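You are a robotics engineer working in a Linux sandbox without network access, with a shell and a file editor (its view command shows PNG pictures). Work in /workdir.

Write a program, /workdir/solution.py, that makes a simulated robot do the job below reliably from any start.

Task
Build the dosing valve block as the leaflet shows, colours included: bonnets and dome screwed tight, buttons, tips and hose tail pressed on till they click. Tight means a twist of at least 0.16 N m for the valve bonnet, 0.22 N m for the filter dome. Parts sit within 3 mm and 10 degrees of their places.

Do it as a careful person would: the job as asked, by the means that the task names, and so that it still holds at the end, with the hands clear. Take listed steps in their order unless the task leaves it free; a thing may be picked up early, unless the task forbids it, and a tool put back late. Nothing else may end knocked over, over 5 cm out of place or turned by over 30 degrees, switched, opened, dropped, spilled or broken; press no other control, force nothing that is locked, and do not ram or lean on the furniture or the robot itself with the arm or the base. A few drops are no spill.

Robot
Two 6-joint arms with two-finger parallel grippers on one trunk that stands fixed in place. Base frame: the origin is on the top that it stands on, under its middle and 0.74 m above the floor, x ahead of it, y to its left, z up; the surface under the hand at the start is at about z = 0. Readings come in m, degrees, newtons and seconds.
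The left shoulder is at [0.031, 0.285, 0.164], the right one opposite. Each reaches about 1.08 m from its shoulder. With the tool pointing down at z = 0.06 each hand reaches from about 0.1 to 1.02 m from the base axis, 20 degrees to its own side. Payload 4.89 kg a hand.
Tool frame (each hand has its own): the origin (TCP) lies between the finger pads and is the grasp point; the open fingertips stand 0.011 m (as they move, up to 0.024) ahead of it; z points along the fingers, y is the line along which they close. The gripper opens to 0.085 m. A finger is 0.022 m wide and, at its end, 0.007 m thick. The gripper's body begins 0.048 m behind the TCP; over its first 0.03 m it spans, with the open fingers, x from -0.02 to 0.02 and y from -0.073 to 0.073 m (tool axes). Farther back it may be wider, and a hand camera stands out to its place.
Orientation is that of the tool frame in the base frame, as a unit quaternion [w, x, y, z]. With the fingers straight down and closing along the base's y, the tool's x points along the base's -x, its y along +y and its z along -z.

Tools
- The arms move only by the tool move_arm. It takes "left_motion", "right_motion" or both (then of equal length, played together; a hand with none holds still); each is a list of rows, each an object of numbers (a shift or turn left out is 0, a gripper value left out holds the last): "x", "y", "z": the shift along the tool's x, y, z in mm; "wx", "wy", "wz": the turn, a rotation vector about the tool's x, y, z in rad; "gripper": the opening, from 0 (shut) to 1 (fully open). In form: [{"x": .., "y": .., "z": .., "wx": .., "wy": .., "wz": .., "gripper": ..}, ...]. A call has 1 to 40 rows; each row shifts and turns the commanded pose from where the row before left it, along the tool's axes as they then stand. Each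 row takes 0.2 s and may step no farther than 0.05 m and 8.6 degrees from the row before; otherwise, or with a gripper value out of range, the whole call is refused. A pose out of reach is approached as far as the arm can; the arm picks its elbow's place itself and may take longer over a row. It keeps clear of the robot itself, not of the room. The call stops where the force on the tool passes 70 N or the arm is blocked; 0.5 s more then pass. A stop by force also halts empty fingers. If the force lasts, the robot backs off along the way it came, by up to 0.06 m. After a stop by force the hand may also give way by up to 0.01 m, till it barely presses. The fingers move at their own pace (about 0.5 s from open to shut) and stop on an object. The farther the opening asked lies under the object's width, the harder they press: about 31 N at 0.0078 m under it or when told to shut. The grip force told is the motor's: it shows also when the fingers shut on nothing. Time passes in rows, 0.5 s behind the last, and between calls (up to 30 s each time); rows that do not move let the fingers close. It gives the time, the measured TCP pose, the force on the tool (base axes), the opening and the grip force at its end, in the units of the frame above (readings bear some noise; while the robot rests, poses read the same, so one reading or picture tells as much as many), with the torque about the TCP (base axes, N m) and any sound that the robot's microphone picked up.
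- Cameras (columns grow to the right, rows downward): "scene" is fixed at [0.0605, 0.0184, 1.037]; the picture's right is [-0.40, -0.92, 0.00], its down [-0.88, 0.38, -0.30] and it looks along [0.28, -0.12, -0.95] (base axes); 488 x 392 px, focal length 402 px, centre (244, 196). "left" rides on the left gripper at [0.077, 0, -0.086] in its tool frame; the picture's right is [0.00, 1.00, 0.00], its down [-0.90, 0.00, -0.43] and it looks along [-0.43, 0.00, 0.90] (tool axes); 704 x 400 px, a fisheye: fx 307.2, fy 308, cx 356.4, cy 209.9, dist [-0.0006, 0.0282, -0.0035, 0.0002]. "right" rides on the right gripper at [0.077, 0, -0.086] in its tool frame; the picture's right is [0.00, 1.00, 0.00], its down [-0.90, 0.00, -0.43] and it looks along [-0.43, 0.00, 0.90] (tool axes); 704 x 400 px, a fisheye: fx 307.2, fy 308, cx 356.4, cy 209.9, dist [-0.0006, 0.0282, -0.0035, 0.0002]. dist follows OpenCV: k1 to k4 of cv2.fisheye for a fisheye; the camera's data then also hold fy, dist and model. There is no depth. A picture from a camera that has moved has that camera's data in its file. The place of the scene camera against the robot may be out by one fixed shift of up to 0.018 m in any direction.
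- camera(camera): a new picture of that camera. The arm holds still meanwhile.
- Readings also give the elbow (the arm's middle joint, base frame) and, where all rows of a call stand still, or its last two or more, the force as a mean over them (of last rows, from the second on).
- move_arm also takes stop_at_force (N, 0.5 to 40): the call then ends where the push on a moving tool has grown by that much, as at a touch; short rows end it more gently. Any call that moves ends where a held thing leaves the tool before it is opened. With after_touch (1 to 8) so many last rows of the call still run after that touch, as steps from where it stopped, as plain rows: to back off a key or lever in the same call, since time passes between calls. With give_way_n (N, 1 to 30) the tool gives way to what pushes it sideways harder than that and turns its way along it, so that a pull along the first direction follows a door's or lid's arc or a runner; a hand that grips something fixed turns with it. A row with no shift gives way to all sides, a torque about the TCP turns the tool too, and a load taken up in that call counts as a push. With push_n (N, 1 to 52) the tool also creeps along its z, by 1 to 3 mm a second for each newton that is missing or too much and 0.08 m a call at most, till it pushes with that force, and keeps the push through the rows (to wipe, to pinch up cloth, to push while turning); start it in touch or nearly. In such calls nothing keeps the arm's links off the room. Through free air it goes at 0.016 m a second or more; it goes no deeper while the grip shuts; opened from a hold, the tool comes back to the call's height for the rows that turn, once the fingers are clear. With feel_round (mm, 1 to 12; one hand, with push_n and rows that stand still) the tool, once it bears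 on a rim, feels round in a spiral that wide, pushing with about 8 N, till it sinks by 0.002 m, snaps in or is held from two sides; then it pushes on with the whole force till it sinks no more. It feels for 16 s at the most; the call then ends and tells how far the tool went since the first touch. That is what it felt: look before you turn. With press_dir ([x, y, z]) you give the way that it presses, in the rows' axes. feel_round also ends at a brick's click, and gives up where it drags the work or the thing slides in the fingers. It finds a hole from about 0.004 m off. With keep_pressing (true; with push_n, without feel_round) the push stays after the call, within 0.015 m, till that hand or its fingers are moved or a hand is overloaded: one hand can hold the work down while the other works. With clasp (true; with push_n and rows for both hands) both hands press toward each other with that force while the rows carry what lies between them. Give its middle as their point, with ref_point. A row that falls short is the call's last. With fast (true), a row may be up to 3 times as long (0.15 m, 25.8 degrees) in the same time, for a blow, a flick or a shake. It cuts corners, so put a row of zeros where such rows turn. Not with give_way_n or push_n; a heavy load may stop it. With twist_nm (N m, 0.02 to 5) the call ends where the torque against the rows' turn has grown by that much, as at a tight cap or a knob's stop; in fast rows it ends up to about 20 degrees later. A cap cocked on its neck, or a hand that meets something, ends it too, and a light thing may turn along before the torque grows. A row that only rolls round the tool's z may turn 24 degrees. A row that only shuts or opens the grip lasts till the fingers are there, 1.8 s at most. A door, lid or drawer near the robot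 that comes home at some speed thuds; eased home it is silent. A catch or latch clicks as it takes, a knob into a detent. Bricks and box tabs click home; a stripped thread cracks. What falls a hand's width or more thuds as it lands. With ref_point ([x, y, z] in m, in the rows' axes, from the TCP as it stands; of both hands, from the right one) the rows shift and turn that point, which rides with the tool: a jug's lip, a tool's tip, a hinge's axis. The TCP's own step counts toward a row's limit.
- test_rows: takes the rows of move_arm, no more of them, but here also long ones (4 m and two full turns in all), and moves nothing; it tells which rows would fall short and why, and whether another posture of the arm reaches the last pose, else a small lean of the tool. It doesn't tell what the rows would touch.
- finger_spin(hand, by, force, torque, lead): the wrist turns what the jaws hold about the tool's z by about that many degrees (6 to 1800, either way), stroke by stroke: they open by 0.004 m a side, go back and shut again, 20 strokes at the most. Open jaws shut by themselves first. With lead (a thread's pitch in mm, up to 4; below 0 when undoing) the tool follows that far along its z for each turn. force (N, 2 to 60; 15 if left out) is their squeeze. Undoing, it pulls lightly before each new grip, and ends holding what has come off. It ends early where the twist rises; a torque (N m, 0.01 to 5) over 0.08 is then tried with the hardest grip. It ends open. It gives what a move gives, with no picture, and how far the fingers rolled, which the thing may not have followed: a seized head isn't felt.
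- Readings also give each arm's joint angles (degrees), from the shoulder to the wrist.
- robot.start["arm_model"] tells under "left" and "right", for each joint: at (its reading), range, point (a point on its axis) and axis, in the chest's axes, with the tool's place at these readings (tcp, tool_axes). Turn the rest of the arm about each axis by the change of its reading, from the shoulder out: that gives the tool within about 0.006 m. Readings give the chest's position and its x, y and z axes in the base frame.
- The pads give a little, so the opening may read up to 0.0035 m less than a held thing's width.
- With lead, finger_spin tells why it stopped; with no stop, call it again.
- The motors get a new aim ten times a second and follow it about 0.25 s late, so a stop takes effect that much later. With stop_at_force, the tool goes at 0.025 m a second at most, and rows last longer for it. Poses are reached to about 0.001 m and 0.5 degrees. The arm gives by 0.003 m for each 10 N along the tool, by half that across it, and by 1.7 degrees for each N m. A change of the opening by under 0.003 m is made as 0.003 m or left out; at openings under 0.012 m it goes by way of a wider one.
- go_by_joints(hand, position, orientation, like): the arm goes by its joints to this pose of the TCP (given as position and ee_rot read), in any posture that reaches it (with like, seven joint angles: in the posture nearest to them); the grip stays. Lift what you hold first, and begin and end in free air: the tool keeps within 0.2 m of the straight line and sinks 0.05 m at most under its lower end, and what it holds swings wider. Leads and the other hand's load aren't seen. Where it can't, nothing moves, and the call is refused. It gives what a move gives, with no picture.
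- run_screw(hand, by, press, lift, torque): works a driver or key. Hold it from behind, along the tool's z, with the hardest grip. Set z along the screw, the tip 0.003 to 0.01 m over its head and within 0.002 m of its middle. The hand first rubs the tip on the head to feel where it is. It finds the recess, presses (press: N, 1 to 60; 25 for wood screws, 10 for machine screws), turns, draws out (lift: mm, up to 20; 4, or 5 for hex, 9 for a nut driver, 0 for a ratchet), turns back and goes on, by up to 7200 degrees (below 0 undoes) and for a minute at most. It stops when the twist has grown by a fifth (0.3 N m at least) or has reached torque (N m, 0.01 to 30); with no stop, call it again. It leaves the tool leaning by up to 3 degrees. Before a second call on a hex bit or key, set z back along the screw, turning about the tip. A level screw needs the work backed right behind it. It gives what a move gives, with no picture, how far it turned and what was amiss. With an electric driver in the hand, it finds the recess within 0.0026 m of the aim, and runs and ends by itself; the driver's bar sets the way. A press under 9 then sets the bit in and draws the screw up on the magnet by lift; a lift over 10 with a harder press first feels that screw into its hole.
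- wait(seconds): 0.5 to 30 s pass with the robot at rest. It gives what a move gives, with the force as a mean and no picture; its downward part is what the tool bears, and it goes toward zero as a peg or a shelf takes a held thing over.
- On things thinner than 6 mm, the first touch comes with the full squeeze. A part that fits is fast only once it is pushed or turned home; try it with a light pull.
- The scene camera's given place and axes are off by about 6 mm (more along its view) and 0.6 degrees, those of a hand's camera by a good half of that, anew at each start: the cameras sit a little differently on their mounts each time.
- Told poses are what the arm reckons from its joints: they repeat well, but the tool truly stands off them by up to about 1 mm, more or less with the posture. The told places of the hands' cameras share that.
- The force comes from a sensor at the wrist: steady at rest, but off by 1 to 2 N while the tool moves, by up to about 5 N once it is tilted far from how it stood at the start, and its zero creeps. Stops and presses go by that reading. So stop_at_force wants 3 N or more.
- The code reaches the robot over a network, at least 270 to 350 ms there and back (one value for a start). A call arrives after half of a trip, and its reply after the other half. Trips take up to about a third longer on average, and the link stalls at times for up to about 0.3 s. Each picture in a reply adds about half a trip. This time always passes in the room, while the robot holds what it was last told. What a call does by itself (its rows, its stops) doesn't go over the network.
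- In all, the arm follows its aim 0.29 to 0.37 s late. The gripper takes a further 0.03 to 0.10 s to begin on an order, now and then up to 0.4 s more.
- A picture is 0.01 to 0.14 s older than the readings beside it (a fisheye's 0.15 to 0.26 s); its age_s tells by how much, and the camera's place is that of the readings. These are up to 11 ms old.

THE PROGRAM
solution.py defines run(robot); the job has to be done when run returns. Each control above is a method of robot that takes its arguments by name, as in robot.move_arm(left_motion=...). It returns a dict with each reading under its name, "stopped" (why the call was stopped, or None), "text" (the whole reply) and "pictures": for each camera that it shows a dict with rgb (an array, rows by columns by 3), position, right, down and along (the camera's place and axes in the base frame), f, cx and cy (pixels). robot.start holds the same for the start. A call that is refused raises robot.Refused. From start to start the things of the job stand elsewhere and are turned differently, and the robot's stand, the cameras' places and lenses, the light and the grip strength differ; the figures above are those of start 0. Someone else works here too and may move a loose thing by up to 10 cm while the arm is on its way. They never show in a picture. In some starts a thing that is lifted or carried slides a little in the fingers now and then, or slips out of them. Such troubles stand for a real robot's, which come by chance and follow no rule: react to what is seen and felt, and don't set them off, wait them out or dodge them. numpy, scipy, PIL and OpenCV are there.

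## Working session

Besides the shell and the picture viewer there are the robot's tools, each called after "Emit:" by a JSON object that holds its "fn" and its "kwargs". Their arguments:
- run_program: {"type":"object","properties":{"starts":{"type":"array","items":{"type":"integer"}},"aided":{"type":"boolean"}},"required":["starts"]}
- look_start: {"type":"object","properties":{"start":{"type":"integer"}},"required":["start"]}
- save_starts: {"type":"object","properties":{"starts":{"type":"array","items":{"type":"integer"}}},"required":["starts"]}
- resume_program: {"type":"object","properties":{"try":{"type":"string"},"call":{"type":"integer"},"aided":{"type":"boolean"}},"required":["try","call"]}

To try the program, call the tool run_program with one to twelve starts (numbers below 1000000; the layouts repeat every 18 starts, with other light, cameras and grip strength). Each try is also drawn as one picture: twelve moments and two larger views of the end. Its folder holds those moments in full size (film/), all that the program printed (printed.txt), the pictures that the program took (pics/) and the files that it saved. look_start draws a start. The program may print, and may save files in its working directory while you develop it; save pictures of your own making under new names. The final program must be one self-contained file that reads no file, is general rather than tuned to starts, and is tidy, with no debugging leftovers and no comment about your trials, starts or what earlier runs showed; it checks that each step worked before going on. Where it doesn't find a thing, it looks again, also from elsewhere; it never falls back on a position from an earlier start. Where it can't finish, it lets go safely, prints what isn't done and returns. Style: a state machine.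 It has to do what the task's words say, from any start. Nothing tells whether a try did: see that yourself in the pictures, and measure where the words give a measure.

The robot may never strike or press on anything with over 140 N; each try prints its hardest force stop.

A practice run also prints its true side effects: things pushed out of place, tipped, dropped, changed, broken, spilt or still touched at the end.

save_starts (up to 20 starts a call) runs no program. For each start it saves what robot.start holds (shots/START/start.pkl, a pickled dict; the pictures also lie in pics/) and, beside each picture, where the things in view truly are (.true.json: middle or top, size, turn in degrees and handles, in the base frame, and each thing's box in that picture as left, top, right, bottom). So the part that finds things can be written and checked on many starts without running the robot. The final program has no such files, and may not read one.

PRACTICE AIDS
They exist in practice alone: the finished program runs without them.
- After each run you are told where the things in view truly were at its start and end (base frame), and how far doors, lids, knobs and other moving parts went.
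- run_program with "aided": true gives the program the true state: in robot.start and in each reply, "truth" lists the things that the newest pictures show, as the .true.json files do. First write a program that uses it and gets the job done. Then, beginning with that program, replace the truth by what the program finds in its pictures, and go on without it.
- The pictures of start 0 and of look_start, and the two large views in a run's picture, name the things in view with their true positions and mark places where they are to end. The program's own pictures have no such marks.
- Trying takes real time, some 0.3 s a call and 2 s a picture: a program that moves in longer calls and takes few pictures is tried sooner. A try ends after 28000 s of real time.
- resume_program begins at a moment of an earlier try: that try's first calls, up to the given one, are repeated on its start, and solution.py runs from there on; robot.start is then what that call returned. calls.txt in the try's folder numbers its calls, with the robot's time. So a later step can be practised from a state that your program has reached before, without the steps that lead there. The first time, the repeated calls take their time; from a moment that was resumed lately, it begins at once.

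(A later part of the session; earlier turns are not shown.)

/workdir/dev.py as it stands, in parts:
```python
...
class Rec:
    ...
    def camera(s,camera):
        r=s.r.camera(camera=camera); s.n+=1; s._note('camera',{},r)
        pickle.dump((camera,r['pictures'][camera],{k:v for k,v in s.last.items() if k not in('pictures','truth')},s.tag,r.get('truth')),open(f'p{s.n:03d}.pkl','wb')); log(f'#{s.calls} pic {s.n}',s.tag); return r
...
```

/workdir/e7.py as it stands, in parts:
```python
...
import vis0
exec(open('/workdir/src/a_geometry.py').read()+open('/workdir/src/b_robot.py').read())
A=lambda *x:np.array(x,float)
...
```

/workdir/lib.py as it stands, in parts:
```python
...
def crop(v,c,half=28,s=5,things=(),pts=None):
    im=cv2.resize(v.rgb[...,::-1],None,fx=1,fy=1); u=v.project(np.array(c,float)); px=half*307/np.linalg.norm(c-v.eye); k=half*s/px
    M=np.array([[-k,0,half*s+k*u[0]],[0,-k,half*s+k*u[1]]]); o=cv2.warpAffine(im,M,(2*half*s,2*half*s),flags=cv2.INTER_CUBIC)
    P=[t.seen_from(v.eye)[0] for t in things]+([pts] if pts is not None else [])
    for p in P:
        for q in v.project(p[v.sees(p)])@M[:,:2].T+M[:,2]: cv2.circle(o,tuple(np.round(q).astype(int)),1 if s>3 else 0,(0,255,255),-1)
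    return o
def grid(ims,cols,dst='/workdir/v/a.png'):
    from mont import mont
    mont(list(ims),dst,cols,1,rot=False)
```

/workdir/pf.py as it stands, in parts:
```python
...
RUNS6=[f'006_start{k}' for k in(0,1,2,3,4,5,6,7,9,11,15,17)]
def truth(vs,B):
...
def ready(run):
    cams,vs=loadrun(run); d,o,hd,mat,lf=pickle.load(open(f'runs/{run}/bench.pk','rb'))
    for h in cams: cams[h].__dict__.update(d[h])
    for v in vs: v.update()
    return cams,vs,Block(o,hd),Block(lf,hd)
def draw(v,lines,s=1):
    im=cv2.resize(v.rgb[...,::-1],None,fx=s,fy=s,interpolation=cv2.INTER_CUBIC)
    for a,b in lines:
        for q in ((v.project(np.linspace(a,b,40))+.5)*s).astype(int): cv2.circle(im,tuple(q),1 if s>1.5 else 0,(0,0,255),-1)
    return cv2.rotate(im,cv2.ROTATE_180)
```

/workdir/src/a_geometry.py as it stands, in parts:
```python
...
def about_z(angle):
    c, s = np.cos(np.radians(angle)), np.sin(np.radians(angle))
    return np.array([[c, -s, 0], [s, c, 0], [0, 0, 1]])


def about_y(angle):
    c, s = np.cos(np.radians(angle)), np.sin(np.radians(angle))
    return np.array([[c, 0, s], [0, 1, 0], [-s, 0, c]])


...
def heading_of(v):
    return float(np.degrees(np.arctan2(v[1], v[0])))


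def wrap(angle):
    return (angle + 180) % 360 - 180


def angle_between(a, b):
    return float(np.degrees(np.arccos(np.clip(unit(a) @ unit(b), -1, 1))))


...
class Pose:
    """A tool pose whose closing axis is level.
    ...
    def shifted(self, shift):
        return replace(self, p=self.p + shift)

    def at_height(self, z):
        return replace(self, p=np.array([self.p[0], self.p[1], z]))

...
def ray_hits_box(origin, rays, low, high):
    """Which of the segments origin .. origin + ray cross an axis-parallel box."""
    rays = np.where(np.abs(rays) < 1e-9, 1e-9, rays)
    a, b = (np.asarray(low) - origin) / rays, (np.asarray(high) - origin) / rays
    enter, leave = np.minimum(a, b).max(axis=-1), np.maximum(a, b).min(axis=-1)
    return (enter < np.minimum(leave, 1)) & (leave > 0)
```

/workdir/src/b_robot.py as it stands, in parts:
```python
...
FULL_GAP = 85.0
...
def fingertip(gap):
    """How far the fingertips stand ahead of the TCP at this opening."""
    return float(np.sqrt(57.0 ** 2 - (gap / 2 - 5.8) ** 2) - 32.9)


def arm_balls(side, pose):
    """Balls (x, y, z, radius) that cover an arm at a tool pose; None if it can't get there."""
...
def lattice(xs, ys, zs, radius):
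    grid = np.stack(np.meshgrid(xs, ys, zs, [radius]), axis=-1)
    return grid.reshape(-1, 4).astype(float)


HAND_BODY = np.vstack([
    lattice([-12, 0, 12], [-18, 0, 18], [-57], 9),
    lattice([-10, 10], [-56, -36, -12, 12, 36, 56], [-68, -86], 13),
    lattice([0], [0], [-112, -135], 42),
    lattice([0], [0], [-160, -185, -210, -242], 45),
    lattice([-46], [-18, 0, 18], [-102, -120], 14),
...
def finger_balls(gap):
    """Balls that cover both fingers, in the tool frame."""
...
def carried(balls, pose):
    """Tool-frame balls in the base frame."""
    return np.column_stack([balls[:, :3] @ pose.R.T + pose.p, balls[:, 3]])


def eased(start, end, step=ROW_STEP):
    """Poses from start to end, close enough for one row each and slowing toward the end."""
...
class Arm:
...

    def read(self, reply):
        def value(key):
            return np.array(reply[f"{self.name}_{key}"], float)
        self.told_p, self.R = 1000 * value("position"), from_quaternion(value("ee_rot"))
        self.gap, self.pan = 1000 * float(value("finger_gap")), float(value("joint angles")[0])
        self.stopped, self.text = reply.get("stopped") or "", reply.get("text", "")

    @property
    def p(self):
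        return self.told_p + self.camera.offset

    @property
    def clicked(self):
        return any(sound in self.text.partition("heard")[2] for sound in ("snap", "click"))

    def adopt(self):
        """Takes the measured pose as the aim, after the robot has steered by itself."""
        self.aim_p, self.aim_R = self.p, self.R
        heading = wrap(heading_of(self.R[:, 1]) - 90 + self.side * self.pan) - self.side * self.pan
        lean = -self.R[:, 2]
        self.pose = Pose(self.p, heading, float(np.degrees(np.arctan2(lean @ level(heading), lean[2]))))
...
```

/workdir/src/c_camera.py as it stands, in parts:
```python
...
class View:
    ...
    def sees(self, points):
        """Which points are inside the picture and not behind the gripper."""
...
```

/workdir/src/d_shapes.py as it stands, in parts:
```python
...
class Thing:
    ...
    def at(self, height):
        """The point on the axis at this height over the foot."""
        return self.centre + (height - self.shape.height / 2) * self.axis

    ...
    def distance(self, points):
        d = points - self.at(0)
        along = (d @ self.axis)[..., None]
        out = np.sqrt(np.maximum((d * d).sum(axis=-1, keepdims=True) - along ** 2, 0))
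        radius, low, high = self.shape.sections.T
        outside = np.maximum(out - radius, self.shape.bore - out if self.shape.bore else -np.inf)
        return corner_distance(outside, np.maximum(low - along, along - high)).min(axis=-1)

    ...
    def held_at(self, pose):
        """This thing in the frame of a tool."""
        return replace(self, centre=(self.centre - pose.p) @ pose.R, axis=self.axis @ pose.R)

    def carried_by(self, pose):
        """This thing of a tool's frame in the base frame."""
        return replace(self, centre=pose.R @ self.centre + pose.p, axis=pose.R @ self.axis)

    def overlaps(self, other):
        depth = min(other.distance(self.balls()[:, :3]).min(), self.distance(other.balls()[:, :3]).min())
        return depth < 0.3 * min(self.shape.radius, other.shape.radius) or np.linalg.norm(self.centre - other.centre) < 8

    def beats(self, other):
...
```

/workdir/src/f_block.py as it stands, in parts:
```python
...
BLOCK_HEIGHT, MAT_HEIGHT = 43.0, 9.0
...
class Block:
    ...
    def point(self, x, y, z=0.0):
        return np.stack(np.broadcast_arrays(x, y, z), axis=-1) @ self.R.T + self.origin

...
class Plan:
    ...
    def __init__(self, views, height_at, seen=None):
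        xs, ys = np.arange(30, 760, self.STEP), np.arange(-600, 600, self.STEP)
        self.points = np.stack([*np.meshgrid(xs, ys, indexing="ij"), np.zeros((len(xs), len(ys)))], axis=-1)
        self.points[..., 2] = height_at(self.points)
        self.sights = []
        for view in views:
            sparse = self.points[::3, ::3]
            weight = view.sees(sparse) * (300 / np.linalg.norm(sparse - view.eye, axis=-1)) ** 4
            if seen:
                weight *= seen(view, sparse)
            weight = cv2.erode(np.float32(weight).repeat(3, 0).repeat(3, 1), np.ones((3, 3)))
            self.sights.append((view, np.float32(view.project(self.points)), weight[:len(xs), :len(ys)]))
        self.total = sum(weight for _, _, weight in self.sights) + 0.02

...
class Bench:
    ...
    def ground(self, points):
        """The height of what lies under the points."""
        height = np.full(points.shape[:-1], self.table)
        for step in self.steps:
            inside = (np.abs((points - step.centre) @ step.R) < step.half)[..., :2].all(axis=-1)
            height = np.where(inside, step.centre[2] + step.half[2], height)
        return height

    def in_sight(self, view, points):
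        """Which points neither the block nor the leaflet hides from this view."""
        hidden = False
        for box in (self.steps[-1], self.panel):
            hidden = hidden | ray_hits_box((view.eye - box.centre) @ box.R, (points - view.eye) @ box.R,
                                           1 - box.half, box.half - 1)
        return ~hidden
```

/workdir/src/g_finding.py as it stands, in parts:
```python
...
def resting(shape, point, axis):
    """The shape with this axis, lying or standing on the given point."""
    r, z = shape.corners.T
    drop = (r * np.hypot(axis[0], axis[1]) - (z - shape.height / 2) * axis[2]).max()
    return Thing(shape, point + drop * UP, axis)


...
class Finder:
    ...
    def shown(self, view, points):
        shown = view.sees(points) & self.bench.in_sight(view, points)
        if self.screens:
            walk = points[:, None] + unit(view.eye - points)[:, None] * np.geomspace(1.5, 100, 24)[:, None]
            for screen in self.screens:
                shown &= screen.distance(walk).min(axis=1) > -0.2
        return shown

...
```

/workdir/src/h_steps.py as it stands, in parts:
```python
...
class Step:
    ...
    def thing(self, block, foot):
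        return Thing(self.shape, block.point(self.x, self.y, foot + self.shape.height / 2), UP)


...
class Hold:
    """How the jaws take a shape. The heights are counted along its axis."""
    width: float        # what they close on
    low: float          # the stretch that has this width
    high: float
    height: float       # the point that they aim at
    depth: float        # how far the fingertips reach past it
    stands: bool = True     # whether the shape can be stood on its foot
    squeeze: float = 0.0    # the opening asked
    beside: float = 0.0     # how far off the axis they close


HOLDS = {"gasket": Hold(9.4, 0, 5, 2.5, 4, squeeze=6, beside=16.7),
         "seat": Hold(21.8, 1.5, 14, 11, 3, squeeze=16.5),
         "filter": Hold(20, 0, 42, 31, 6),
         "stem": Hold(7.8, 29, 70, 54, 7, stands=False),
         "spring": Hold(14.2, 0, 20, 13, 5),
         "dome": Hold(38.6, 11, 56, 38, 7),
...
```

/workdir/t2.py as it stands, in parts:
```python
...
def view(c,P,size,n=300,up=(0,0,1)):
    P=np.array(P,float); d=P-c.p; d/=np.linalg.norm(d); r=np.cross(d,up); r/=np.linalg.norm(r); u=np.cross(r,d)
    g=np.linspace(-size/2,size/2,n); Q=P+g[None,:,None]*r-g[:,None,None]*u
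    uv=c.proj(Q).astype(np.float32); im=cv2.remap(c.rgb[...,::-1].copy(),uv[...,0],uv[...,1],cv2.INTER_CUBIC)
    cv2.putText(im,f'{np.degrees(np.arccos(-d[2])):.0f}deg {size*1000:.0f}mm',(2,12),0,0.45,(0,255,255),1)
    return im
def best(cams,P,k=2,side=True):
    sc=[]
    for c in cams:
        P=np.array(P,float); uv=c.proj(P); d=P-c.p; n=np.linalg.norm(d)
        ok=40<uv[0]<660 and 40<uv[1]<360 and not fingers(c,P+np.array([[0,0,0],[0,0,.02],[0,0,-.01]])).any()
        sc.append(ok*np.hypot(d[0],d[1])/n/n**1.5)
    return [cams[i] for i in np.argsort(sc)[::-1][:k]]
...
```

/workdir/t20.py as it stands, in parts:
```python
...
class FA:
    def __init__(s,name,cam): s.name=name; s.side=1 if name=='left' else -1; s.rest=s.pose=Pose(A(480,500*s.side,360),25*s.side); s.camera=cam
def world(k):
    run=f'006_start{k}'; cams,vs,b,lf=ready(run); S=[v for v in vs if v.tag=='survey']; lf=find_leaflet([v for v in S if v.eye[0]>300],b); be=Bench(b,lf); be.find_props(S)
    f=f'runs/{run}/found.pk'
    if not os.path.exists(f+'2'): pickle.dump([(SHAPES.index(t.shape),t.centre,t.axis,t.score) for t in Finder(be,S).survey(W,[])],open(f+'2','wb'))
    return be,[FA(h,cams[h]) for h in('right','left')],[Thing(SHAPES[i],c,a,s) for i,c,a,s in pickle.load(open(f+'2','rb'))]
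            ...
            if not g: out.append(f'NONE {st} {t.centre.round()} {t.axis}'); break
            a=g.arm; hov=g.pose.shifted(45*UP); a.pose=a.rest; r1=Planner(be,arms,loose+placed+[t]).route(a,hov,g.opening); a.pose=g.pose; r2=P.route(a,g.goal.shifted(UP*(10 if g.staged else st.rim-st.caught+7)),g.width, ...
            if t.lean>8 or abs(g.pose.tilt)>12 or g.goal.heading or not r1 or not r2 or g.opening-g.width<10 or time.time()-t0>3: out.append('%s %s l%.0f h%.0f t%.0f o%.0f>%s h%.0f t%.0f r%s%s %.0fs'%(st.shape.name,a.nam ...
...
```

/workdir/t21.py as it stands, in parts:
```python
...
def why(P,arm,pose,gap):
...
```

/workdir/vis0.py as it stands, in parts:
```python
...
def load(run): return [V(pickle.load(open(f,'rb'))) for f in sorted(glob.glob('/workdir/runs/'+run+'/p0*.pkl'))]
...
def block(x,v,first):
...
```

```bash
cd /workdir && python - <<'E'
import re
p='src/h_steps.py'; s=open(p).read()
s=s.replace('''    stands: bool = True     # whether the shape can be stood on its foot
    squeeze: float = 0.0    # the opening asked
    beside: float = 0.0     # how far off the axis they close
''','''    squeeze: float = 0.0    # the opening asked
    beside: float = 0.0     # how far off the axis they close
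    makeshift: bool = False     # whether it only serves to lay the part down elsewhere

    def bears_out(self, gap):
        """Whether the shut jaws read as they do on the part."""
        return max(self.squeeze + 1.2, self.width - 4) < gap < self.width + 2
''')
s=s.replace(", stands=False","")
s=s.rstrip('\n')+'''
TOPPLING = ("stem", "hose tail", "tip")     # can't be stood on the mat
REVERSIBLE = ("spring", "gasket")
'''
open(p,'w').write(s)
p='src/d_shapes.py'; s=open(p).read()
s=s.replace('''    def overlaps(self, other):
        depth = min(other.distance(self.balls()[:, :3]).min(), self.distance(other.balls()[:, :3]).min())
        return depth < 0.3 * min(self.shape.radius, other.shape.radius) or np.linalg.norm(self.centre - other.centre) < 8
''','''    def flipped(self):
        return replace(self, axis=-self.axis)

    def sinks_into(self, other):
        core = self.balls()[:, :3]
        return (other.distance(core) + self.distance(core)).min() < -2 or other.distance(core).min() < 0

    def overlaps(self, other):
        return self.sinks_into(other) or other.sinks_into(self) or np.linalg.norm(self.centre - other.centre) < 8
''')
open(p,'w').write(s)
E
cat > src/i_planning.py <<'E'


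# ---------------------------------------------------------------- planning

TOUCH = 0.7             # the least room that a planned pose leaves
HOVER = 45.0            # over a grasp
CLEAR = 22.0            # of a held part over the rim that it is to pass
TALLEST = 92.0          # what a loose part may reach over the table
HEADINGS = np.arange(-210, 211, 15)


@dataclass
class Grasp:
    arm: Arm
    pose: Pose          # where the jaws close
    hold: Hold
    opening: float      # with which they come down
    held: Thing         # the part in the tool's frame
    goal: Pose = None   # where the part is let go
    staged: bool = False    # whether that is a spot on the mat, from where it is taken anew

    @property
    def width(self):
        return self.hold.width

    @property
    def by_the_ends(self):
        return abs(self.held.axis[1]) > 0.7

    @property
    def slant(self):
        """The tilt of the tool at which the part is upright."""
        return float(np.degrees(np.arctan2(self.held.axis[0], -self.held.axis[2])))

    @property
    def rights(self):
        """Whether the arm can tilt the part upright."""
        return not self.hold.makeshift and -62 < self.slant < 72

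    def pose_for(self, centre, heading, tilt):
        """The tool pose that brings the part's middle to a point."""
        pose = Pose(centre, heading, tilt)
        return pose.shifted(-pose.R @ self.held.centre)


class Planner:
    """Chooses poses and ways that keep the arms off the bench, the given things and each other.

    shake adds that much chance to the costs, so that a new try differs from the last.
    """

    def __init__(self, bench, arms, things, shake=0.0):
        self.bench, self.arms, self.things = bench, arms, things
        self.centres = np.array([thing.centre for thing in things]).reshape(-1, 1, 3)
        self.reaches = np.array([thing.shape.reach for thing in things])
        self.resting = {arm: arm_balls(arm.side, arm.rest) for arm in arms}
        self.shake, self.dice = shake, np.random.default_rng(int(shake))

    def room(self, arm, pose, gap, held=None):
        """The least distance of the hand and what it holds from anything, less a margin for the bulk."""
        limbs = arm_balls(arm.side, pose)
        if limbs is None:
            return -np.inf
        hand = [finger_balls(round(min(gap, FULL_GAP), 1)), HAND_BODY + [0, 0, 0, 5]] + ([held.balls()] if held else [])
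        balls = np.vstack([carried(np.vstack(hand), pose), limbs + [0, 0, 0, 10]])
        points, radii = balls[:, :3], balls[:, 3]
        near = (np.linalg.norm(points - self.centres, axis=-1) - radii).min(axis=1) - self.reaches < 15
        solids = self.bench.solids + [thing for thing, is_near in zip(self.things, near) if is_near]
        other = next(balls for owner, balls in self.resting.items() if owner is not arm)
        apart = np.linalg.norm(limbs[:, None, :3] - other[:, :3], axis=-1) - limbs[:, 3:] - other[:, 3] - 30
        return min(apart.min(), *((solid.distance(points) - radii).min() for solid in solids))

    def route(self, arm, goal, gap, held=None):
        """The stops of a free way up, across and down to a pose; None if there is none."""
        start, hub = arm.pose, Pose(np.array([330.0, 170 * arm.side, 0]))
        height = max(start.p[2], goal.p[2])
        if np.linalg.norm((goal.p - start.p)[:2]) > 40:
            hang = np.linalg.norm(held.centre) + held.shape.reach if held else 0
            height = max(height, self.bench.table + TALLEST + max(hang, fingertip(0)))
        for margin in (10, 3):
            for via in ([], [replace(start, tilt=0), replace(goal, tilt=0)], [hub]):
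                for lift in (0, 20, 45, 80, 130):
                    stops = [pose.at_height(height + lift) for pose in (start, *via, goal)]
                    poses = stops[:1] + [pose for a, b in zip(stops, stops[1:]) for pose in eased(a, b, 16)]
                    if all(self.room(arm, pose, gap, held) > margin for pose in poses):
                        return stops + [goal]
        return None

    def viewpoints(self, arm, thing, direction):
        """Free poses from which the camera sees a thing from about this direction, the best first."""
        options = []
        for heading, tilt in product(HEADINGS[::2], (-25, -12, 0, 14, 28, 45, 62)):
            pose = Pose(thing.centre, heading, tilt)
            miss = angle_between(pose.R @ arm.camera.told_R[:, 2], -direction)
            cost = miss + 0.05 * abs(heading - arm.pose.heading) + 0.04 * abs(heading) + 0.05 * abs(tilt)
            options += [(cost + 0.3 * more, pose.shifted(pose.R @ [-6, 0, -24 - thing.shape.reach - more]))
                        for more in (0, 25, 60, 110)]
        for _, pose in sorted(options, key=lambda option: option[0]):
            eye = pose.p + pose.R @ arm.camera.told_p
            if (self.bench.in_sight(eye, thing.centre)
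                    and all(self.room(arm, pose.shifted(rise * UP), FULL_GAP) > 6 for rise in (0, 25))):
                yield pose

    def grasps(self, thing, choices, cost_of):
        """The free ones of the given ways to take a thing, the best first; cost_of may rule one out by None."""
        queue = [(cost + self.shake * self.dice.random(), k, 0, grasp) for k, (cost, grasp) in enumerate(choices)]
        heapq.heapify(queue)
        whole = Planner(self.bench, self.arms, self.things + [thing])
        while queue:
            cost, k, stage, grasp = heapq.heappop(queue)
            arm, pose = grasp.arm, grasp.pose
            if stage == 0:
                more = cost_of(grasp)
            elif stage == 1:
                free = all(whole.room(arm, pose.shifted(rise * UP), gap) > TOUCH for rise, gap in (
                    (0, grasp.opening), (0, grasp.width + 3), (15, grasp.opening), (HOVER, grasp.opening)))
                more = sum(12 * (self.room(arm, pose, grasp.opening + wider) < TOUCH) for wider in (3, 6)) if free else None
            else:
                yield grasp
                continue
            if more is not None:
                heapq.heappush(queue, (cost + more, k, stage + 1, grasp))

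    def above_ground(self, pose, width):
        """The pose, raised so far that the fingertips clear the ground."""
        corners = carried(lattice([-11, 11], [-width / 2 - 3, width / 2 + 3], [fingertip(width)], 0), pose)[:, :3]
        return pose.shifted(max(0, (self.bench.ground(corners) + TOUCH + 0.2 - corners[:, 2]).max()) * UP)

    def ways_across(self, thing, hold):
        """Poses, each with its cost, at which the pads close on enough of a thing's sides."""
        plumb = abs(thing.axis[2]) > 0.99
        headings = HEADINGS if plumb else heading_of(thing.axis) + np.arange(-360, 361, 180)
        tilts = (0, 12, -12, 25, -25, 40, 55, -45, 65) if plumb else range(-60, 71, 20 if hold.makeshift else 5)
        if thing.shape is GASKET and thing.at(0)[2] - self.bench.ground(thing.centre) > 3:
            # Its wall is taken between the rails on which it lies.
            headings = self.bench.block.heading + np.array([-105, -90, -75, 75, 90, 105])
        shifts = [(0, 0), (3, 0), (6, 0)] if plumb else list(product(np.arange(-12, 13, 2.0), (0, 3)))
        band = np.array([thing.at(height) for height in np.arange(hold.low + 0.25, hold.high, 0.5)])
        tip = fingertip(hold.width)
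        for heading, tilt in product(headings[abs(headings) < 235], tilts):
            aimed = Pose(thing.at(hold.height), heading, tilt)
            R = aimed.R
            aimed = aimed.shifted(R @ [0, hold.beside, hold.depth - tip])
            for slide, rise in shifts:
                pose = self.above_ground(aimed.shifted(slide * thing.axis), hold.width).shifted(rise * UP)
                x, _, z = ((band - pose.p) @ R).T
                contact = 0.5 * ((abs(x) < 10) & (z < tip - 0.8)).sum()
                if contact >= min(4.5, 0.6 * (hold.high - hold.low)):
                    yield 2.5 * max(0, 10 - contact) + (2 if plumb else 0.4) * abs(slide) + 2 * rise, pose, hold

    def ways_along(self, thing):
        """Poses, each with its cost, at which the pads close on the ends of a lying thing."""
        shape = thing.shape
        hold = Hold(shape.height, 0, shape.height, shape.height / 2, 0, makeshift=True)
        headings = heading_of(thing.axis) + np.arange(-270, 271, 180)
        for heading, tilt, depth in product(headings[abs(headings) < 235], range(-40, 41, 10), (0.8, 0.3, -0.2)):
            pose = Pose(thing.centre, heading, tilt)
            pose = pose.shifted(pose.R[:, 2] * (depth * shape.radius - fingertip(shape.height)))
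            yield 40 - 20 * depth, self.above_ground(pose, shape.height), hold

    def choices(self, thing, makeshift=False):
        """The conceivable ways to take a thing, each with its cost."""
        if makeshift:
            holds = [Hold(2 * radius, low, high, (low + high) / 2, radius, makeshift=True)
                     for radius, low, high in thing.shape.sections if high - low > 6]
            ways = [(*way, thing) for hold in holds for way in self.ways_across(thing, hold)]
            ways += [(*way, thing) for way in self.ways_along(thing) if 80 < thing.lean < 100]
        else:
            sides = [thing] + [thing.flipped()] * (thing.shape.name in REVERSIBLE and thing.lean > 30)
            ways = [(*way, side) for side in sides for way in self.ways_across(side, HOLDS[thing.shape.name])]
        return [(cost + 0.08 * abs(pose.heading) + 4 * (12 - spare) + 0.1 * max(0, -arm.side * (pose.p[1] + 30))
                 + 10 * arm.parked, Grasp(arm, pose, hold, hold.width + spare, held))
                for cost, pose, hold, held in ((*way[:3], way[3].held_at(way[1])) for way in ways)
                for arm, spare in product(self.arms, (12, 7))]

    def cost_to_right(self, grasp):
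        if not grasp.rights:
            return None
        tilt, slant = grasp.pose.tilt, grasp.slant
        return abs(tilt) if abs(slant - tilt) < 10 else ((tilt - 15) ** 2 + (slant - 10) ** 2) / 100

    def cost_to_fit(self, grasp, step):
        """None where the fingers are in the way, or where a part to be screwed isn't held along the tool."""
        if not grasp.rights or (step.torque and abs(grasp.slant) > 13):
            return None
        pose = grasp.pose_for(step.thing(self.bench.block, step.caught).centre, 0, grasp.slant)
        balls = carried(finger_balls(round(grasp.width, 1)), pose)
        below = [thing for thing in self.things if np.linalg.norm(thing.centre - pose.p) < 70]
        if min((solid.distance(balls[:, :3]) - balls[:, 3]).min() for solid in
               (self.bench.steps[-1], *self.bench.bosses, *below)) < TOUCH:
            return None
        return self.cost_to_right(grasp)

    def way_in(self, grasp, step):
        """The pose at which a grasp has brought its part far enough into its place; None if there is none."""
        centre, width = step.thing(self.bench.block, step.caught).centre, grasp.width
        for heading in sorted(HEADINGS, key=lambda heading: abs(heading) + 0.3 * abs(heading - grasp.pose.heading)):
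            pose = grasp.pose_for(centre, heading, grasp.slant)
            if all(self.room(grasp.arm, pose.shifted(rise * UP), gap) > TOUCH for rise, gap in (
                    (0, width), (0, width + 8), (20, width + 8), (step.rim - step.caught + 50, width))):
                return pose
        return None

    def free_spots(self, near):
        """Points on the mat with room around them."""
        x, y = np.meshgrid(np.arange(-200.0, 51, 10), np.arange(-360.0, 361, 10))
        points = self.bench.block.point(x.ravel(), y.ravel(), MAT_HEIGHT - BLOCK_HEIGHT)
        solids = [*self.bench.steps[1:], *self.bench.fixtures, self.bench.stands, self.bench.bystanders, *self.things]
        room = np.min([solid.distance(points + 10 * UP) for solid in solids], axis=0)
        costs = np.where(room > 34, np.linalg.norm(points - near, axis=1) - 8 * np.minimum(room, 55), np.inf)
        while np.isfinite(costs.min()):
            spot = points[costs.argmin()]
            yield spot
            costs[np.linalg.norm(points - spot, axis=1) < 50] = np.inf

    def ways_down(self, grasp, upright):
        """Poses that stand or lay the held part on the mat, each with the part as it then rests."""
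        tilt = grasp.slant
        if not upright:
            tilt = grasp.pose.tilt if grasp.by_the_ends else min(wrap(tilt + np.array([-90, 90])), key=abs)
        headings = sorted(HEADINGS[::2], key=lambda heading: abs(heading - grasp.pose.heading) + 0.5 * abs(heading))
        for spot in islice(self.free_spots(grasp.pose.p), 6):
            for heading in headings:
                rested = resting(grasp.held.shape, spot, Pose(spot, heading, tilt).R @ grasp.held.axis)
                pose = grasp.pose_for(rested.centre, heading, tilt)
                if all(self.room(grasp.arm, pose.shifted((rise + 1.5) * UP), grasp.width + wider) > TOUCH
                       for rise, wider in ((0, 0), (0, 10), (HOVER + 40, 10))):
                    yield pose, rested
                    if upright:
                        break

    def plan(self, thing, step, regrasps=2):
        """A grasp that fits the thing, or else sets it down so that it can be fitted; None if there is none."""
        choices = self.choices(thing)
        for grasp in islice(self.grasps(thing, choices, lambda grasp: self.cost_to_fit(grasp, step)), 20):
            goal = self.way_in(grasp, step)
            if goal:
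                return replace(grasp, goal=goal)
        for more, (upright, makeshift) in product(range(regrasps), ((True, False), (False, False), (False, True))):
            if upright and thing.shape.name in TOPPLING or not upright and step.torque and not more:
                continue
            if makeshift and regrasps < 2:
                continue
            cost_of = self.cost_to_right if upright else lambda grasp: 0.5 * abs(grasp.pose.tilt)
            grasps = self.grasps(thing, self.choices(thing, True) if makeshift else choices, cost_of)
            ways = ((grasp, *way) for grasp in islice(grasps, 20) for way in self.ways_down(grasp, upright))
            for grasp, goal, rested in islice(ways, 4 if more or upright else 14):
                if self.plan(rested, step, more):
                    return replace(grasp, goal=goal, staged=True)
        return None
E
python - <<'E'
p='/workdir/src/f_block.py'; s=open(p).read()
s=s.replace('''    def in_sight(self, view, points):
        """Which points neither the block nor the leaflet hides from this view."""
        hidden = False
        for box in (self.steps[-1], self.panel):
            hidden = hidden | ray_hits_box((view.eye - box.centre) @ box.R, (points - view.eye) @ box.R,
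                                           1 - box.half, box.half - 1)''','''    def in_sight(self, eye, points):
        """Which points neither the block nor the leaflet hides from an eye."""
        hidden = np.False_
        for box in (self.steps[-1], self.panel):
            hidden = hidden | ray_hits_box((eye - box.centre) @ box.R, (points - eye) @ box.R, 1 - box.half, box.half - 1)''')
s=s.replace("weight *= seen(view, sparse)","weight *= seen(view.eye, sparse)")
open(p,'w').write(s)
p='/workdir/src/g_finding.py'; s=open(p).read()
s=s.replace("self.bench.in_sight(view, points)","self.bench.in_sight(view.eye, points)")
open(p,'w').write(s)
p='/workdir/src/b_robot.py'; s=open(p).read()
s=s.replace('''    @property
    def clicked(self):''','''    @property
    def parked(self):
        return bool(np.linalg.norm(self.pose.p - self.rest.p) < 20)

    @property
    def clicked(self):''')
open(p,'w').write(s)
p='/workdir/t20.py'; s=open(p).read()
s=s.replace("s.camera=cam\n","s.camera=cam; s.parked=False\n").replace("f+'2'","f+'3'").replace("st.rim-st.caught+7","st.rim-st.caught+CLEAR")
open(p,'w').write(s)
E
export OMP_NUM_THREADS=1 OPENBLAS_NUM_THREADS=1; (timeout 560 python t20.py 7 11 4 0 1 2 > v/o1.txt 2>&1 &) ; timeout 560 python t20.py 6 9 15 17 3 5 > v/o2.txt 2>&1; sleep 5; cat v/o1.txt v/o2.txt
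```

```text
7 14s bonnet l l90 h-65 t-10 o12>S h-60 t-10 r33 8s | bonnet l l90 h30 t55 o12>S h30 t-35 r33 1s | button r l0 h0 t25 o12> h0 t25 r33 0s | tip r l86 h25 t0 o12>S h30 t0 r33 2s | tip r l86 h-60 t60 o12> h0 t-26 r33 0s
11 10s filter r l89 h1 t55 o12> h0 t-34 r33 1s | bonnet l l91 h-5 t40 o12>S h0 t-51 r33 1s | NONE purple tip (right) [ 185. -220.    8.] [ 0.72 -0.64  0.28]
4 7s bonnet l l91 h-77 t30 o12>S h-120 t-61 r33 1s | tip r l91 h61 t0 o12>S h-30 t1 r33 3s | tip r l90 h150 t45 o12> h0 t-45 r33 1s
0 3s bonnet l l90 h28 t60 o12>S h30 t-30 r33 1s | tip r l90 h74 t30 o12> h0 t-60 r33 0s
1 4s tip r l92 h175 t50 o12> h0 t-42 r35 1s
2 7s bonnet l l91 h57 t0 o12>S h60 t1 r33 4s | bonnet l l90 h-120 t60 o12>S h-120 t-30 r33 0s
6 16s NONE seat (right) [ 187. -318.   10.] [0.28 0.11 0.95] | bonnet l l91 h121 t-20 o12>S h60 t71 r33 1s | tip r l90 h21 t15 o12>S h-30 t15 r33 6s | tip r l90 h150 t30 o12> h0 t-60 r33 1s
9 6s bonnet l l91 h-84 t40 o12>S h-120 t-51 r33 1s | nozzle l l91 h19 t60 o12> h0 t-31 r33 1s | tip r l90 h43 t5 o12>S h-30 t5 r33 2s | tip r l90 h150 t30 o12> h0 t-60 r33 1s
15 4s seat r l0 h30 t25 o12>S h30 t25 r33 1s | bonnet l l90 h-42 t55 o12>S h0 t-35 r33 1s | tip r l88 h52 t45 o12> h0 t-43 r33 0s
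17 5s tip r l90 h15 t5 o12>S h-30 t5 r33 2s | tip r l90 h150 t65 o12> h0 t-25 r35 0s
3 5s bonnet l l90 h-70 t35 o12>S h-120 t-55 r33 1s | tip r l93 h-4 t0 o12>S h0 t3 r33 1s | tip r l90 h180 t30 o12> h0 t-60 r33 1s
5 10s bonnet l l91 h57 t0 o12>S h60 t1 r33 4s | bonnet l l90 h-120 t50 o12>S h-120 t-40 r33 0s | tip r l89 h50 t5 o12>S h0 t4 r33 2s | tip r l90 h180 t55 o12> h0 t-35 r55 1s
```

```bash
cd /workdir && export OMP_NUM_THREADS=1 OPENBLAS_NUM_THREADS=1; cat > t23.py <<'E'
from t21 import *
for k,sh,near,mk in((11,TIPS['purple'],(185,-220),True),(6,SEAT,(187,-318),False)):
    be,arms,loose=world(k)
    t=min([x for x in loose if x.shape is sh],key=lambda x:np.linalg.norm(x.centre[:2]-near)); loose.remove(t); print(t.centre,t.axis,be.block.origin)
    if k==11: loose=[]
    P=Planner(be,arms,loose); PW=Planner(be,arms,loose+[t]); best={}
    for c,g in P.choices(t,mk):
        r=PW.room(g.arm,g.pose,g.opening)
        key=(g.arm.name,round(g.pose.heading),g.pose.tilt,g.hold.width)
        if np.isfinite(r) and g.pose.tilt%20==0 and r>best.get(key,(-99,))[0]: best[key]=(r,g)
    for key,(r,g) in sorted(best.items(),key=lambda x:-x[1][0])[:10]: print(key,'%.1f'%r,g.pose.p,g.opening,why(PW,g.arm,g.pose,g.opening),'|',why(PW,g.arm,g.pose,g.width+3),'|',why(PW,g.arm,g.pose.shifted(45*UP),g.opening))
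ims=[]
cams,vs,b,lf=ready(f'006_start6'); c=A(187,-318,10)
print([(t.centre,t.tilt,t.yaw) for t in truth(vs,b.origin) if t.shape is SEAT])
V=sorted([v for v in vs if v.sees(c[None])[0]],key=lambda v:np.linalg.norm(v.eye-c))[:4]
for v in V: ims.append(cv2.rotate(crop(v,c,25,6),cv2.ROTATE_180)); print(v.tag,v.eye)
grid(ims,4)
E
python t23.py
```

```text
[ 185.19 -220.09    8.1 ] [ 0.72 -0.64  0.28] [425.98 -95.46  43.15]
('left', -222, 0, np.float64(6.6)) 1.6 [ 172.92 -209.22   28.1 ] 13.6  | fing-tip0.4 | 
('left', -42, 0, np.float64(6.6)) 1.6 [ 172.92 -209.22   28.1 ] 13.6  | fing-tip0.4 | 
('left', -222, 0, np.float64(7.2)) 1.0 [ 188.71 -223.2    34.11] 19.2  | fing-tip-1.2 | 
('left', -42, 0, np.float64(7.2)) 1.0 [ 188.71 -223.2    34.11] 19.2  | fing-tip-1.2 | 
('right', -42, 40, np.float64(6.6)) 0.7 [ 182.9  -218.06   26.54] 13.6  | fing-tip-0.5 | 
('right', 138, -40, np.float64(6.6)) 0.7 [ 182.9  -218.06   26.54] 13.6  | fing-tip-0.5 | 
('left', -222, 20, np.float64(7.2)) -0.3 [ 192.09 -226.19   35.12] 19.2 fing-mat-0.3 | fing-mat-0.4 fing-tip0.1 | 
('left', -42, -20, np.float64(7.2)) -0.3 [ 192.09 -226.19   35.12] 19.2 fing-mat-0.3 | fing-mat-0.4 fing-tip0.1 | 
('right', -42, 60, np.float64(6.6)) -0.5 [ 186.37 -221.13   22.6 ] 13.6 fing-mat-0.5 fing-tip0.3 | fing-mat0.3 fing-tip-1.6 | 
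('right', -42, -20, np.float64(6.6)) -0.9 [ 173.35 -209.6    27.41] 18.6 fing-mat-0.9 limb-sh1-0.9 | fing-tip-1.9 limb-sh1-0.9 | 
[ 187.13 -317.8     8.68] [0.28 0.11 0.95] [425.25 -94.82  43.37]
('right', 22, 60, 21.8) -19.5 [ 201.63 -311.97   25.73] 33.8 fing-mat-3.7 body-filter-19.5 | fing-mat-2.1 body-filter-19.5 | 
('left', 22, 60, 21.8) -19.5 [ 201.63 -311.97   25.73] 33.8 fing-mat-3.7 body-filter-19.5 | fing-mat-2.1 body-filter-19.5 | 
('left', -158, -60, 21.8) -27.4 [ 201.63 -311.97   25.73] 33.8 fing-mat-3.7 body-top-23.6 body-mat-27.4 body-filter-19.8 | fing-mat-2.1 body-top-23.6 body-mat-27.4 body-filter-19.8 | body-filter-20.9
('left', -158, 0, 21.8) -33.5 [ 188.26 -317.34   34.14] 33.8 limb-mast-33.5 | limb-mast-33.5 | limb-mast-22.7
('left', 22, 0, 21.8) -33.5 [ 188.26 -317.34   34.14] 33.8 body-sh1-18.5 limb-mast-33.5 | body-sh1-18.5 limb-mast-33.5 | body-sh1-18.5 limb-mast-22.7
('left', -158, 20, 21.8) -58.2 [ 181.64 -320.     32.1 ] 33.8 body-sh1-38.4 limb-sh1-35.3 limb-mast-58.2 | fing-mat0.4 body-sh1-38.4 limb-sh1-35.3 limb-mast-58.2 | body-sh1-26.8 limb-mast-45.0
('left', 22, -20, 21.8) -58.2 [ 181.64 -320.     32.1 ] 33.8 body-sh1-47.1 limb-sh1-35.3 limb-mast-58.2 | fing-mat0.4 body-sh1-47.1 limb-sh1-35.3 limb-mast-58.2 | body-sh1-47.1 limb-mast-45.0
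('left', 22, -40, 21.8) -81.6 [ 176.38 -322.12   30.38] 33.8 fing-mat0.5 body-sh1-81.6 limb-sh1-81.3 limb-mast-79.0 | body-sh1-81.6 limb-sh1-81.3 limb-mast-79.0 | body-sh1-66.9 limb-sh1-36.3 limb-mast-66.0
('left', -158, 40, 21.8) -81.6 [ 176.38 -322.12   30.38] 33.8 fing-mat0.5 body-sh1-81.6 limb-sh1-81.3 limb-mast-79.0 | body-sh1-81.6 limb-sh1-81.3 limb-mast-79.0 | body-sh1-66.9 limb-sh1-36.3 limb-mast-66.0
('left', -158, 60, 21.8) -90.4 [ 173.76 -323.17   30.54] 33.8 fing-mat0.1 body-sh1-82.5 limb-sh1-60.0 limb-mast-90.4 | fing-mat0.6 body-sh1-82.5 limb-sh1-60.0 limb-mast-90.4 | body-sh1-82.5 limb-sh1-60.0 limb-mast-81.1
[(array([305., 115.,  16.]), 0, -90.0), (array([ 188., -317.,   12.]), 37, -170.0)]
close valve seat [ 166.4  -314.74  211.5 ]
close valve seat [ 185.01 -338.16  212.33]
close purple metering tip [ 166.   -285.39  211.94]
close purple metering tip [ 147.31 -260.9   211.98]
```

View /workdir/v/a.png

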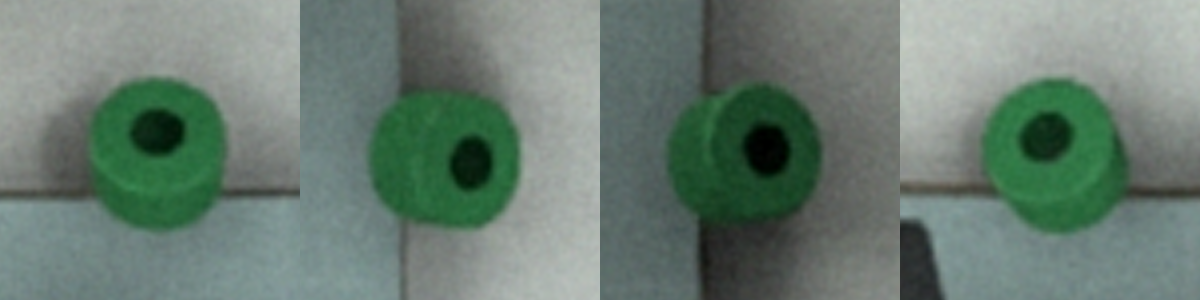

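```bash
cd /workdir && ls runs/005_start1/film; python - <<'E'
import cv2,glob
f=sorted(glob.glob('/workdir/runs/005_start1/film/*'))
a=cv2.imread(f[0]); print(a.shape,len(f))
b=cv2.imread('/workdir/shots/6/pics/000_scene.png')
ims=[cv2.resize(cv2.imread(x),(640,480)) for x in (f[0],f[-1])]+[cv2.resize(b,(600,480))]
cv2.imwrite('/workdir/v/a.png',cv2.hconcat(ims))
E
```

```text
00_0s.png
01_28s.png
02_52s.png
03_77s.png
04_100s.png
05_127s.png
06_173s.png
07_218s.png
08_280s.png
09_350s.png
10_514s.png
11_632s.png
(400, 640, 3) 12
```

View /workdir/v/a.png

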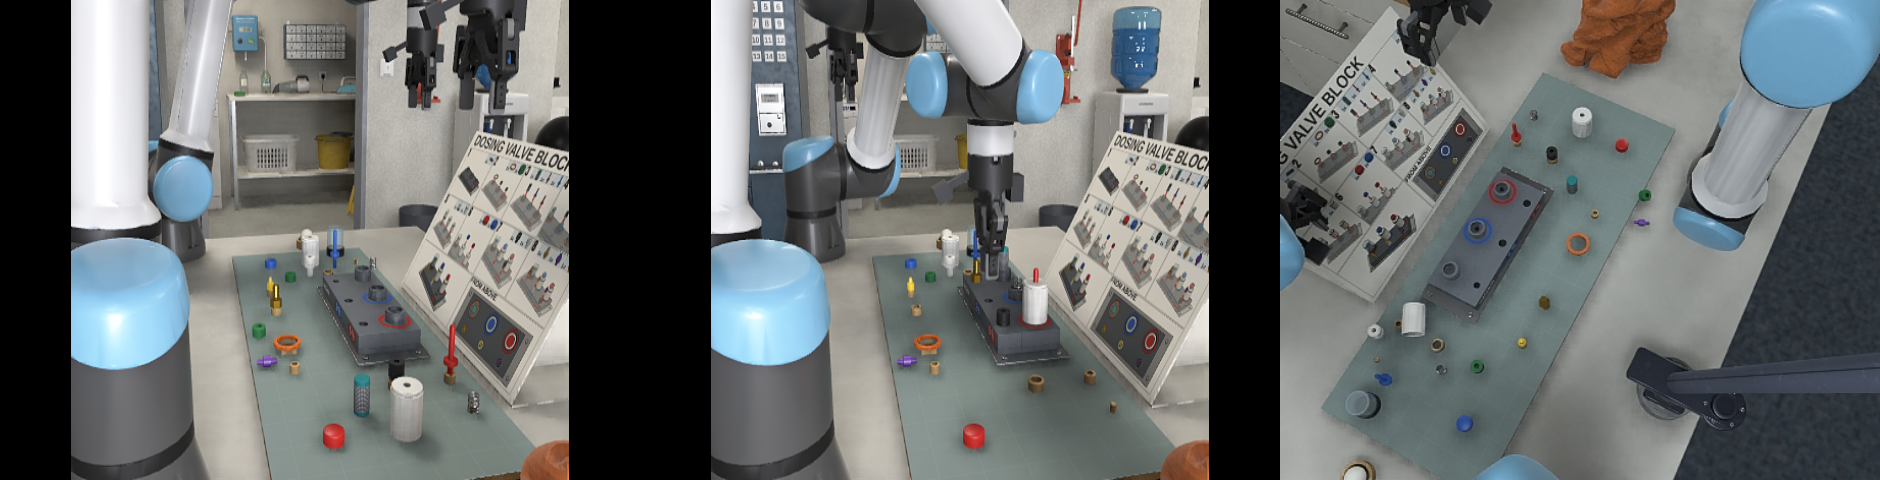

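```bash
cd /workdir && export OMP_NUM_THREADS=1; cat > t24.py <<'E'
from pf import *
j=json.load(open('shots/6/pics/000_scene.json')); print({k:j[k] for k in('position','f','cx','cy')})
for name,(u,v) in dict(foot=(315.5,308.7),exit=(487,310),disc=(310,322),post=(361,332)).items():
    d=A(*j['along'])+A(*j['right'])*(u-j['cx'])/j['f']+A(*j['down'])*(v-j['cy'])/j['f']; p=A(*j['position'])*1000
    print(name,[ (p+d*(z-p[2])/d[2]).round() for z in(0,100,200,400,600)])
ims=[]
for run in RUNS6[:8]:
    cams,vs,b,lf=ready(run)
    for v in vs:
        if v.sees(A(0,0,60)[None])[0] and len(ims)<4 and v.n%2:
            im=draw(v,[(A(-20,0,0),A(-20,0,600)),(A(50,0,0),A(50,0,600))]); ims.append(im); print(run,v.n,v.eye)
grid(ims,2)
E
python t24.py
```

```text
{'position': [0.0876, 0.1655, 0.9942], 'f': 459.7, 'cx': 244.0, 'cy': 196.0}
foot [array([ 17., -28.,   0.]), array([ 24.,  -9., 100.]), array([ 31.,  11., 200.]), array([ 45.,  50., 400.]), array([ 59.,  89., 600.])]
exit [array([-308., -192.,    0.]), array([-268., -156.,  100.]), array([-228., -120.,  200.]), array([-149.,  -48.,  400.]), array([-69.,  24., 600.])]
disc [array([16.,  2., -0.]), array([ 23.,  19., 100.]), array([ 30.,  35., 200.]), array([ 45.,  68., 400.]), array([ 59., 101., 600.])]
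post [array([-87., -28.,   0.]), array([-69.,  -8., 100.]), array([-52.,  11., 200.]), array([-17.,  50., 400.]), array([ 18.,  89., 600.])]
006_start0 3 [ 261.85 -332.87  295.96]
006_start0 11 [388.   -64.59 219.68]
006_start0 17 [258.88 329.75 297.46]
006_start1 3 [ 263.43 -331.34  302.97]
```

View /workdir/v/a.png

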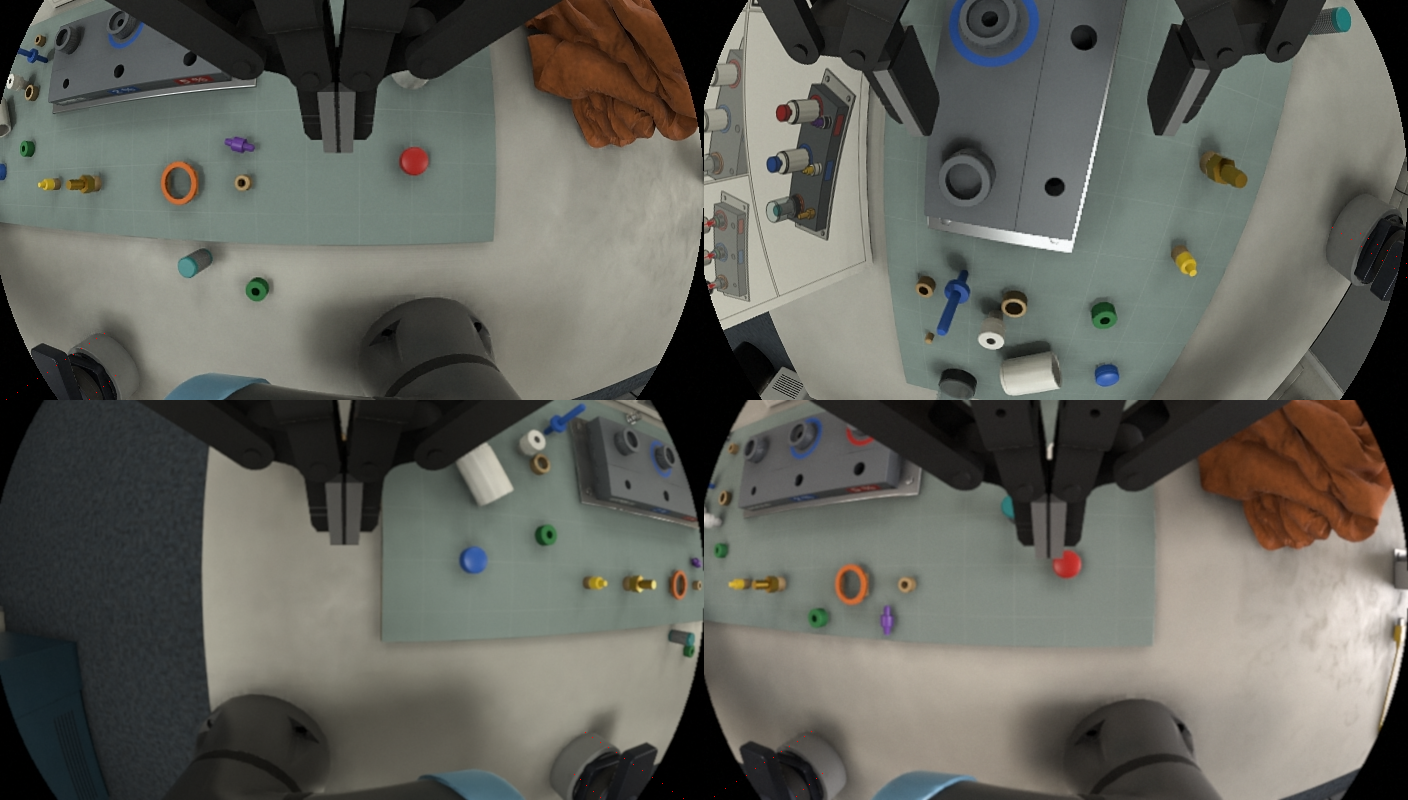

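```bash
cd /workdir && export OMP_NUM_THREADS=1 OPENBLAS_NUM_THREADS=1; python - <<'E'
p='/workdir/src/i_planning.py'; s=open(p).read()
s=s.replace('''                free = all(whole.room(arm, pose.shifted(rise * UP), gap) > TOUCH for rise, gap in (
                    (0, grasp.opening), (0, grasp.width + 3), (15, grasp.opening), (HOVER, grasp.opening)))
''','''                free = (all(whole.room(arm, pose.shifted(rise * UP), grasp.opening) > TOUCH for rise in (0, 15, HOVER))
                        and whole.room(arm, pose, grasp.width + 3) > -0.5)
''')
open(p,'w').write(s)
E
cat > t23.py <<'E'
from t21 import *
for k,sh,near,mk in((11,TIPS['purple'],(185,-220),True),(6,SEAT,(187,-318),False)):
    be,arms,loose=world(k)
    t=min([x for x in loose if x.shape is sh],key=lambda x:np.linalg.norm(x.centre[:2]-near)); loose.remove(t)
    if k==11: loose=[]
    else: t.centre=A(188,-317,12); t.axis=about_z(-175)@about_y(37)[:,2]
    st=[s for s in STEPS if s.shape is sh][0]
    for it in range(3):
        t0=time.time(); g=Planner(be,arms,loose).plan(t,st)
        if not g: print('none'); break
        print(g.arm.name,g.pose,g.hold,g.opening,g.goal,g.staged,time.time()-t0)
        if not g.staged: break
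        t=g.held.carried_by(g.goal)
    if not g:
        P=Planner(be,arms,loose); PW=Planner(be,arms,loose+[t]); best={}
        for c,g in P.choices(t):
            r=PW.room(g.arm,g.pose,g.opening)
            key=(g.arm.name,round(g.pose.heading),g.pose.tilt,g.hold.width)
            if np.isfinite(r) and r>best.get(key,(-99,))[0]: best[key]=(r,g)
        for key,(r,g) in sorted(best.items(),key=lambda x:-x[1][0])[:10]: print(key,'%.1f'%r,g.pose.p,g.opening,g.slant,why(PW,g.arm,g.pose,g.opening),'|',why(PW,g.arm,g.pose,g.width+3),'|',why(PW,g.arm,g.pose.shifted(45*UP),g.opening))
E
python t23.py
```

```text
none
('right', -42, -30, 13.4) -0.5 [ 175.55 -211.55   27.42] 20.4 -103.48230569295154 fing-mat-0.5 | fing-mat-0.6 | 
('right', 138, 30, 13.4) -0.5 [ 175.55 -211.55   27.42] 20.4 103.48230569295154 fing-mat-0.5 | fing-mat-0.6 | 
('left', -222, -15, 13.4) -0.6 [ 181.5  -216.82   30.17] 20.4 58.48230569295154 fing-mat-0.6 limb-mast-0.2 | fing-mat-0.7 limb-mast-0.2 | 
('left', -42, 15, 13.4) -0.6 [ 181.5  -216.82   30.17] 20.4 -58.48230569295154 fing-mat-0.6 limb-mast-0.2 | fing-mat-0.7 limb-mast-0.2 | 
('right', -42, 30, 13.4) -0.7 [ 186.66 -221.38   30.42] 20.4 -43.48230569295154 fing-mat-0.7 limb-sh10.7 | fing-mat-0.7 limb-sh10.7 | 
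('right', 138, -30, 13.4) -0.7 [ 186.66 -221.38   30.42] 20.4 43.48230569295154 fing-mat-0.7 limb-sh10.7 | fing-mat-0.7 limb-sh10.7 | 
('right', -42, 35, 13.4) -0.7 [ 187.79 -222.39   30.1 ] 20.4 -38.48230569295154 fing-mat-0.7 | fing-mat-0.8 | 
('right', 138, -35, 13.4) -0.7 [ 187.79 -222.39   30.1 ] 20.4 38.48230569295154 fing-mat-0.7 | fing-mat-0.8 | 
('left', -222, -10, 13.4) -0.7 [ 180.19 -215.66   29.69] 20.4 63.48230569295154 fing-mat-0.7 | fing-mat-0.8 | 
('left', -42, 10, 13.4) -0.7 [ 180.19 -215.66   29.69] 20.4 -63.482305692951535 fing-mat-0.7 | fing-mat-0.8 | 
right Pose(p=array([ 190.98, -316.74,   36.18]), heading=np.float64(5.0), tilt=15) Hold(width=21.8, low=1.5, high=14, height=11, depth=3, squeeze=16.5, beside=0.0, makeshift=False) 33.8 Pose(p=array([ 242.51, -315.11,   33.88]), heading=np.int64(0), tilt=52.0) True 0.7046339511871338
right Pose(p=array([ 229.91, -315.11,   40.79]), heading=np.int64(0), tilt=12) Hold(width=21.8, low=1.5, high=14, height=11, depth=3, squeeze=16.5, beside=0.0, makeshift=False) 33.8 Pose(p=array([429.59, -94.82,  87.29]), heading=np.int64(0), tilt=12.0) False 0.11400556564331055
```

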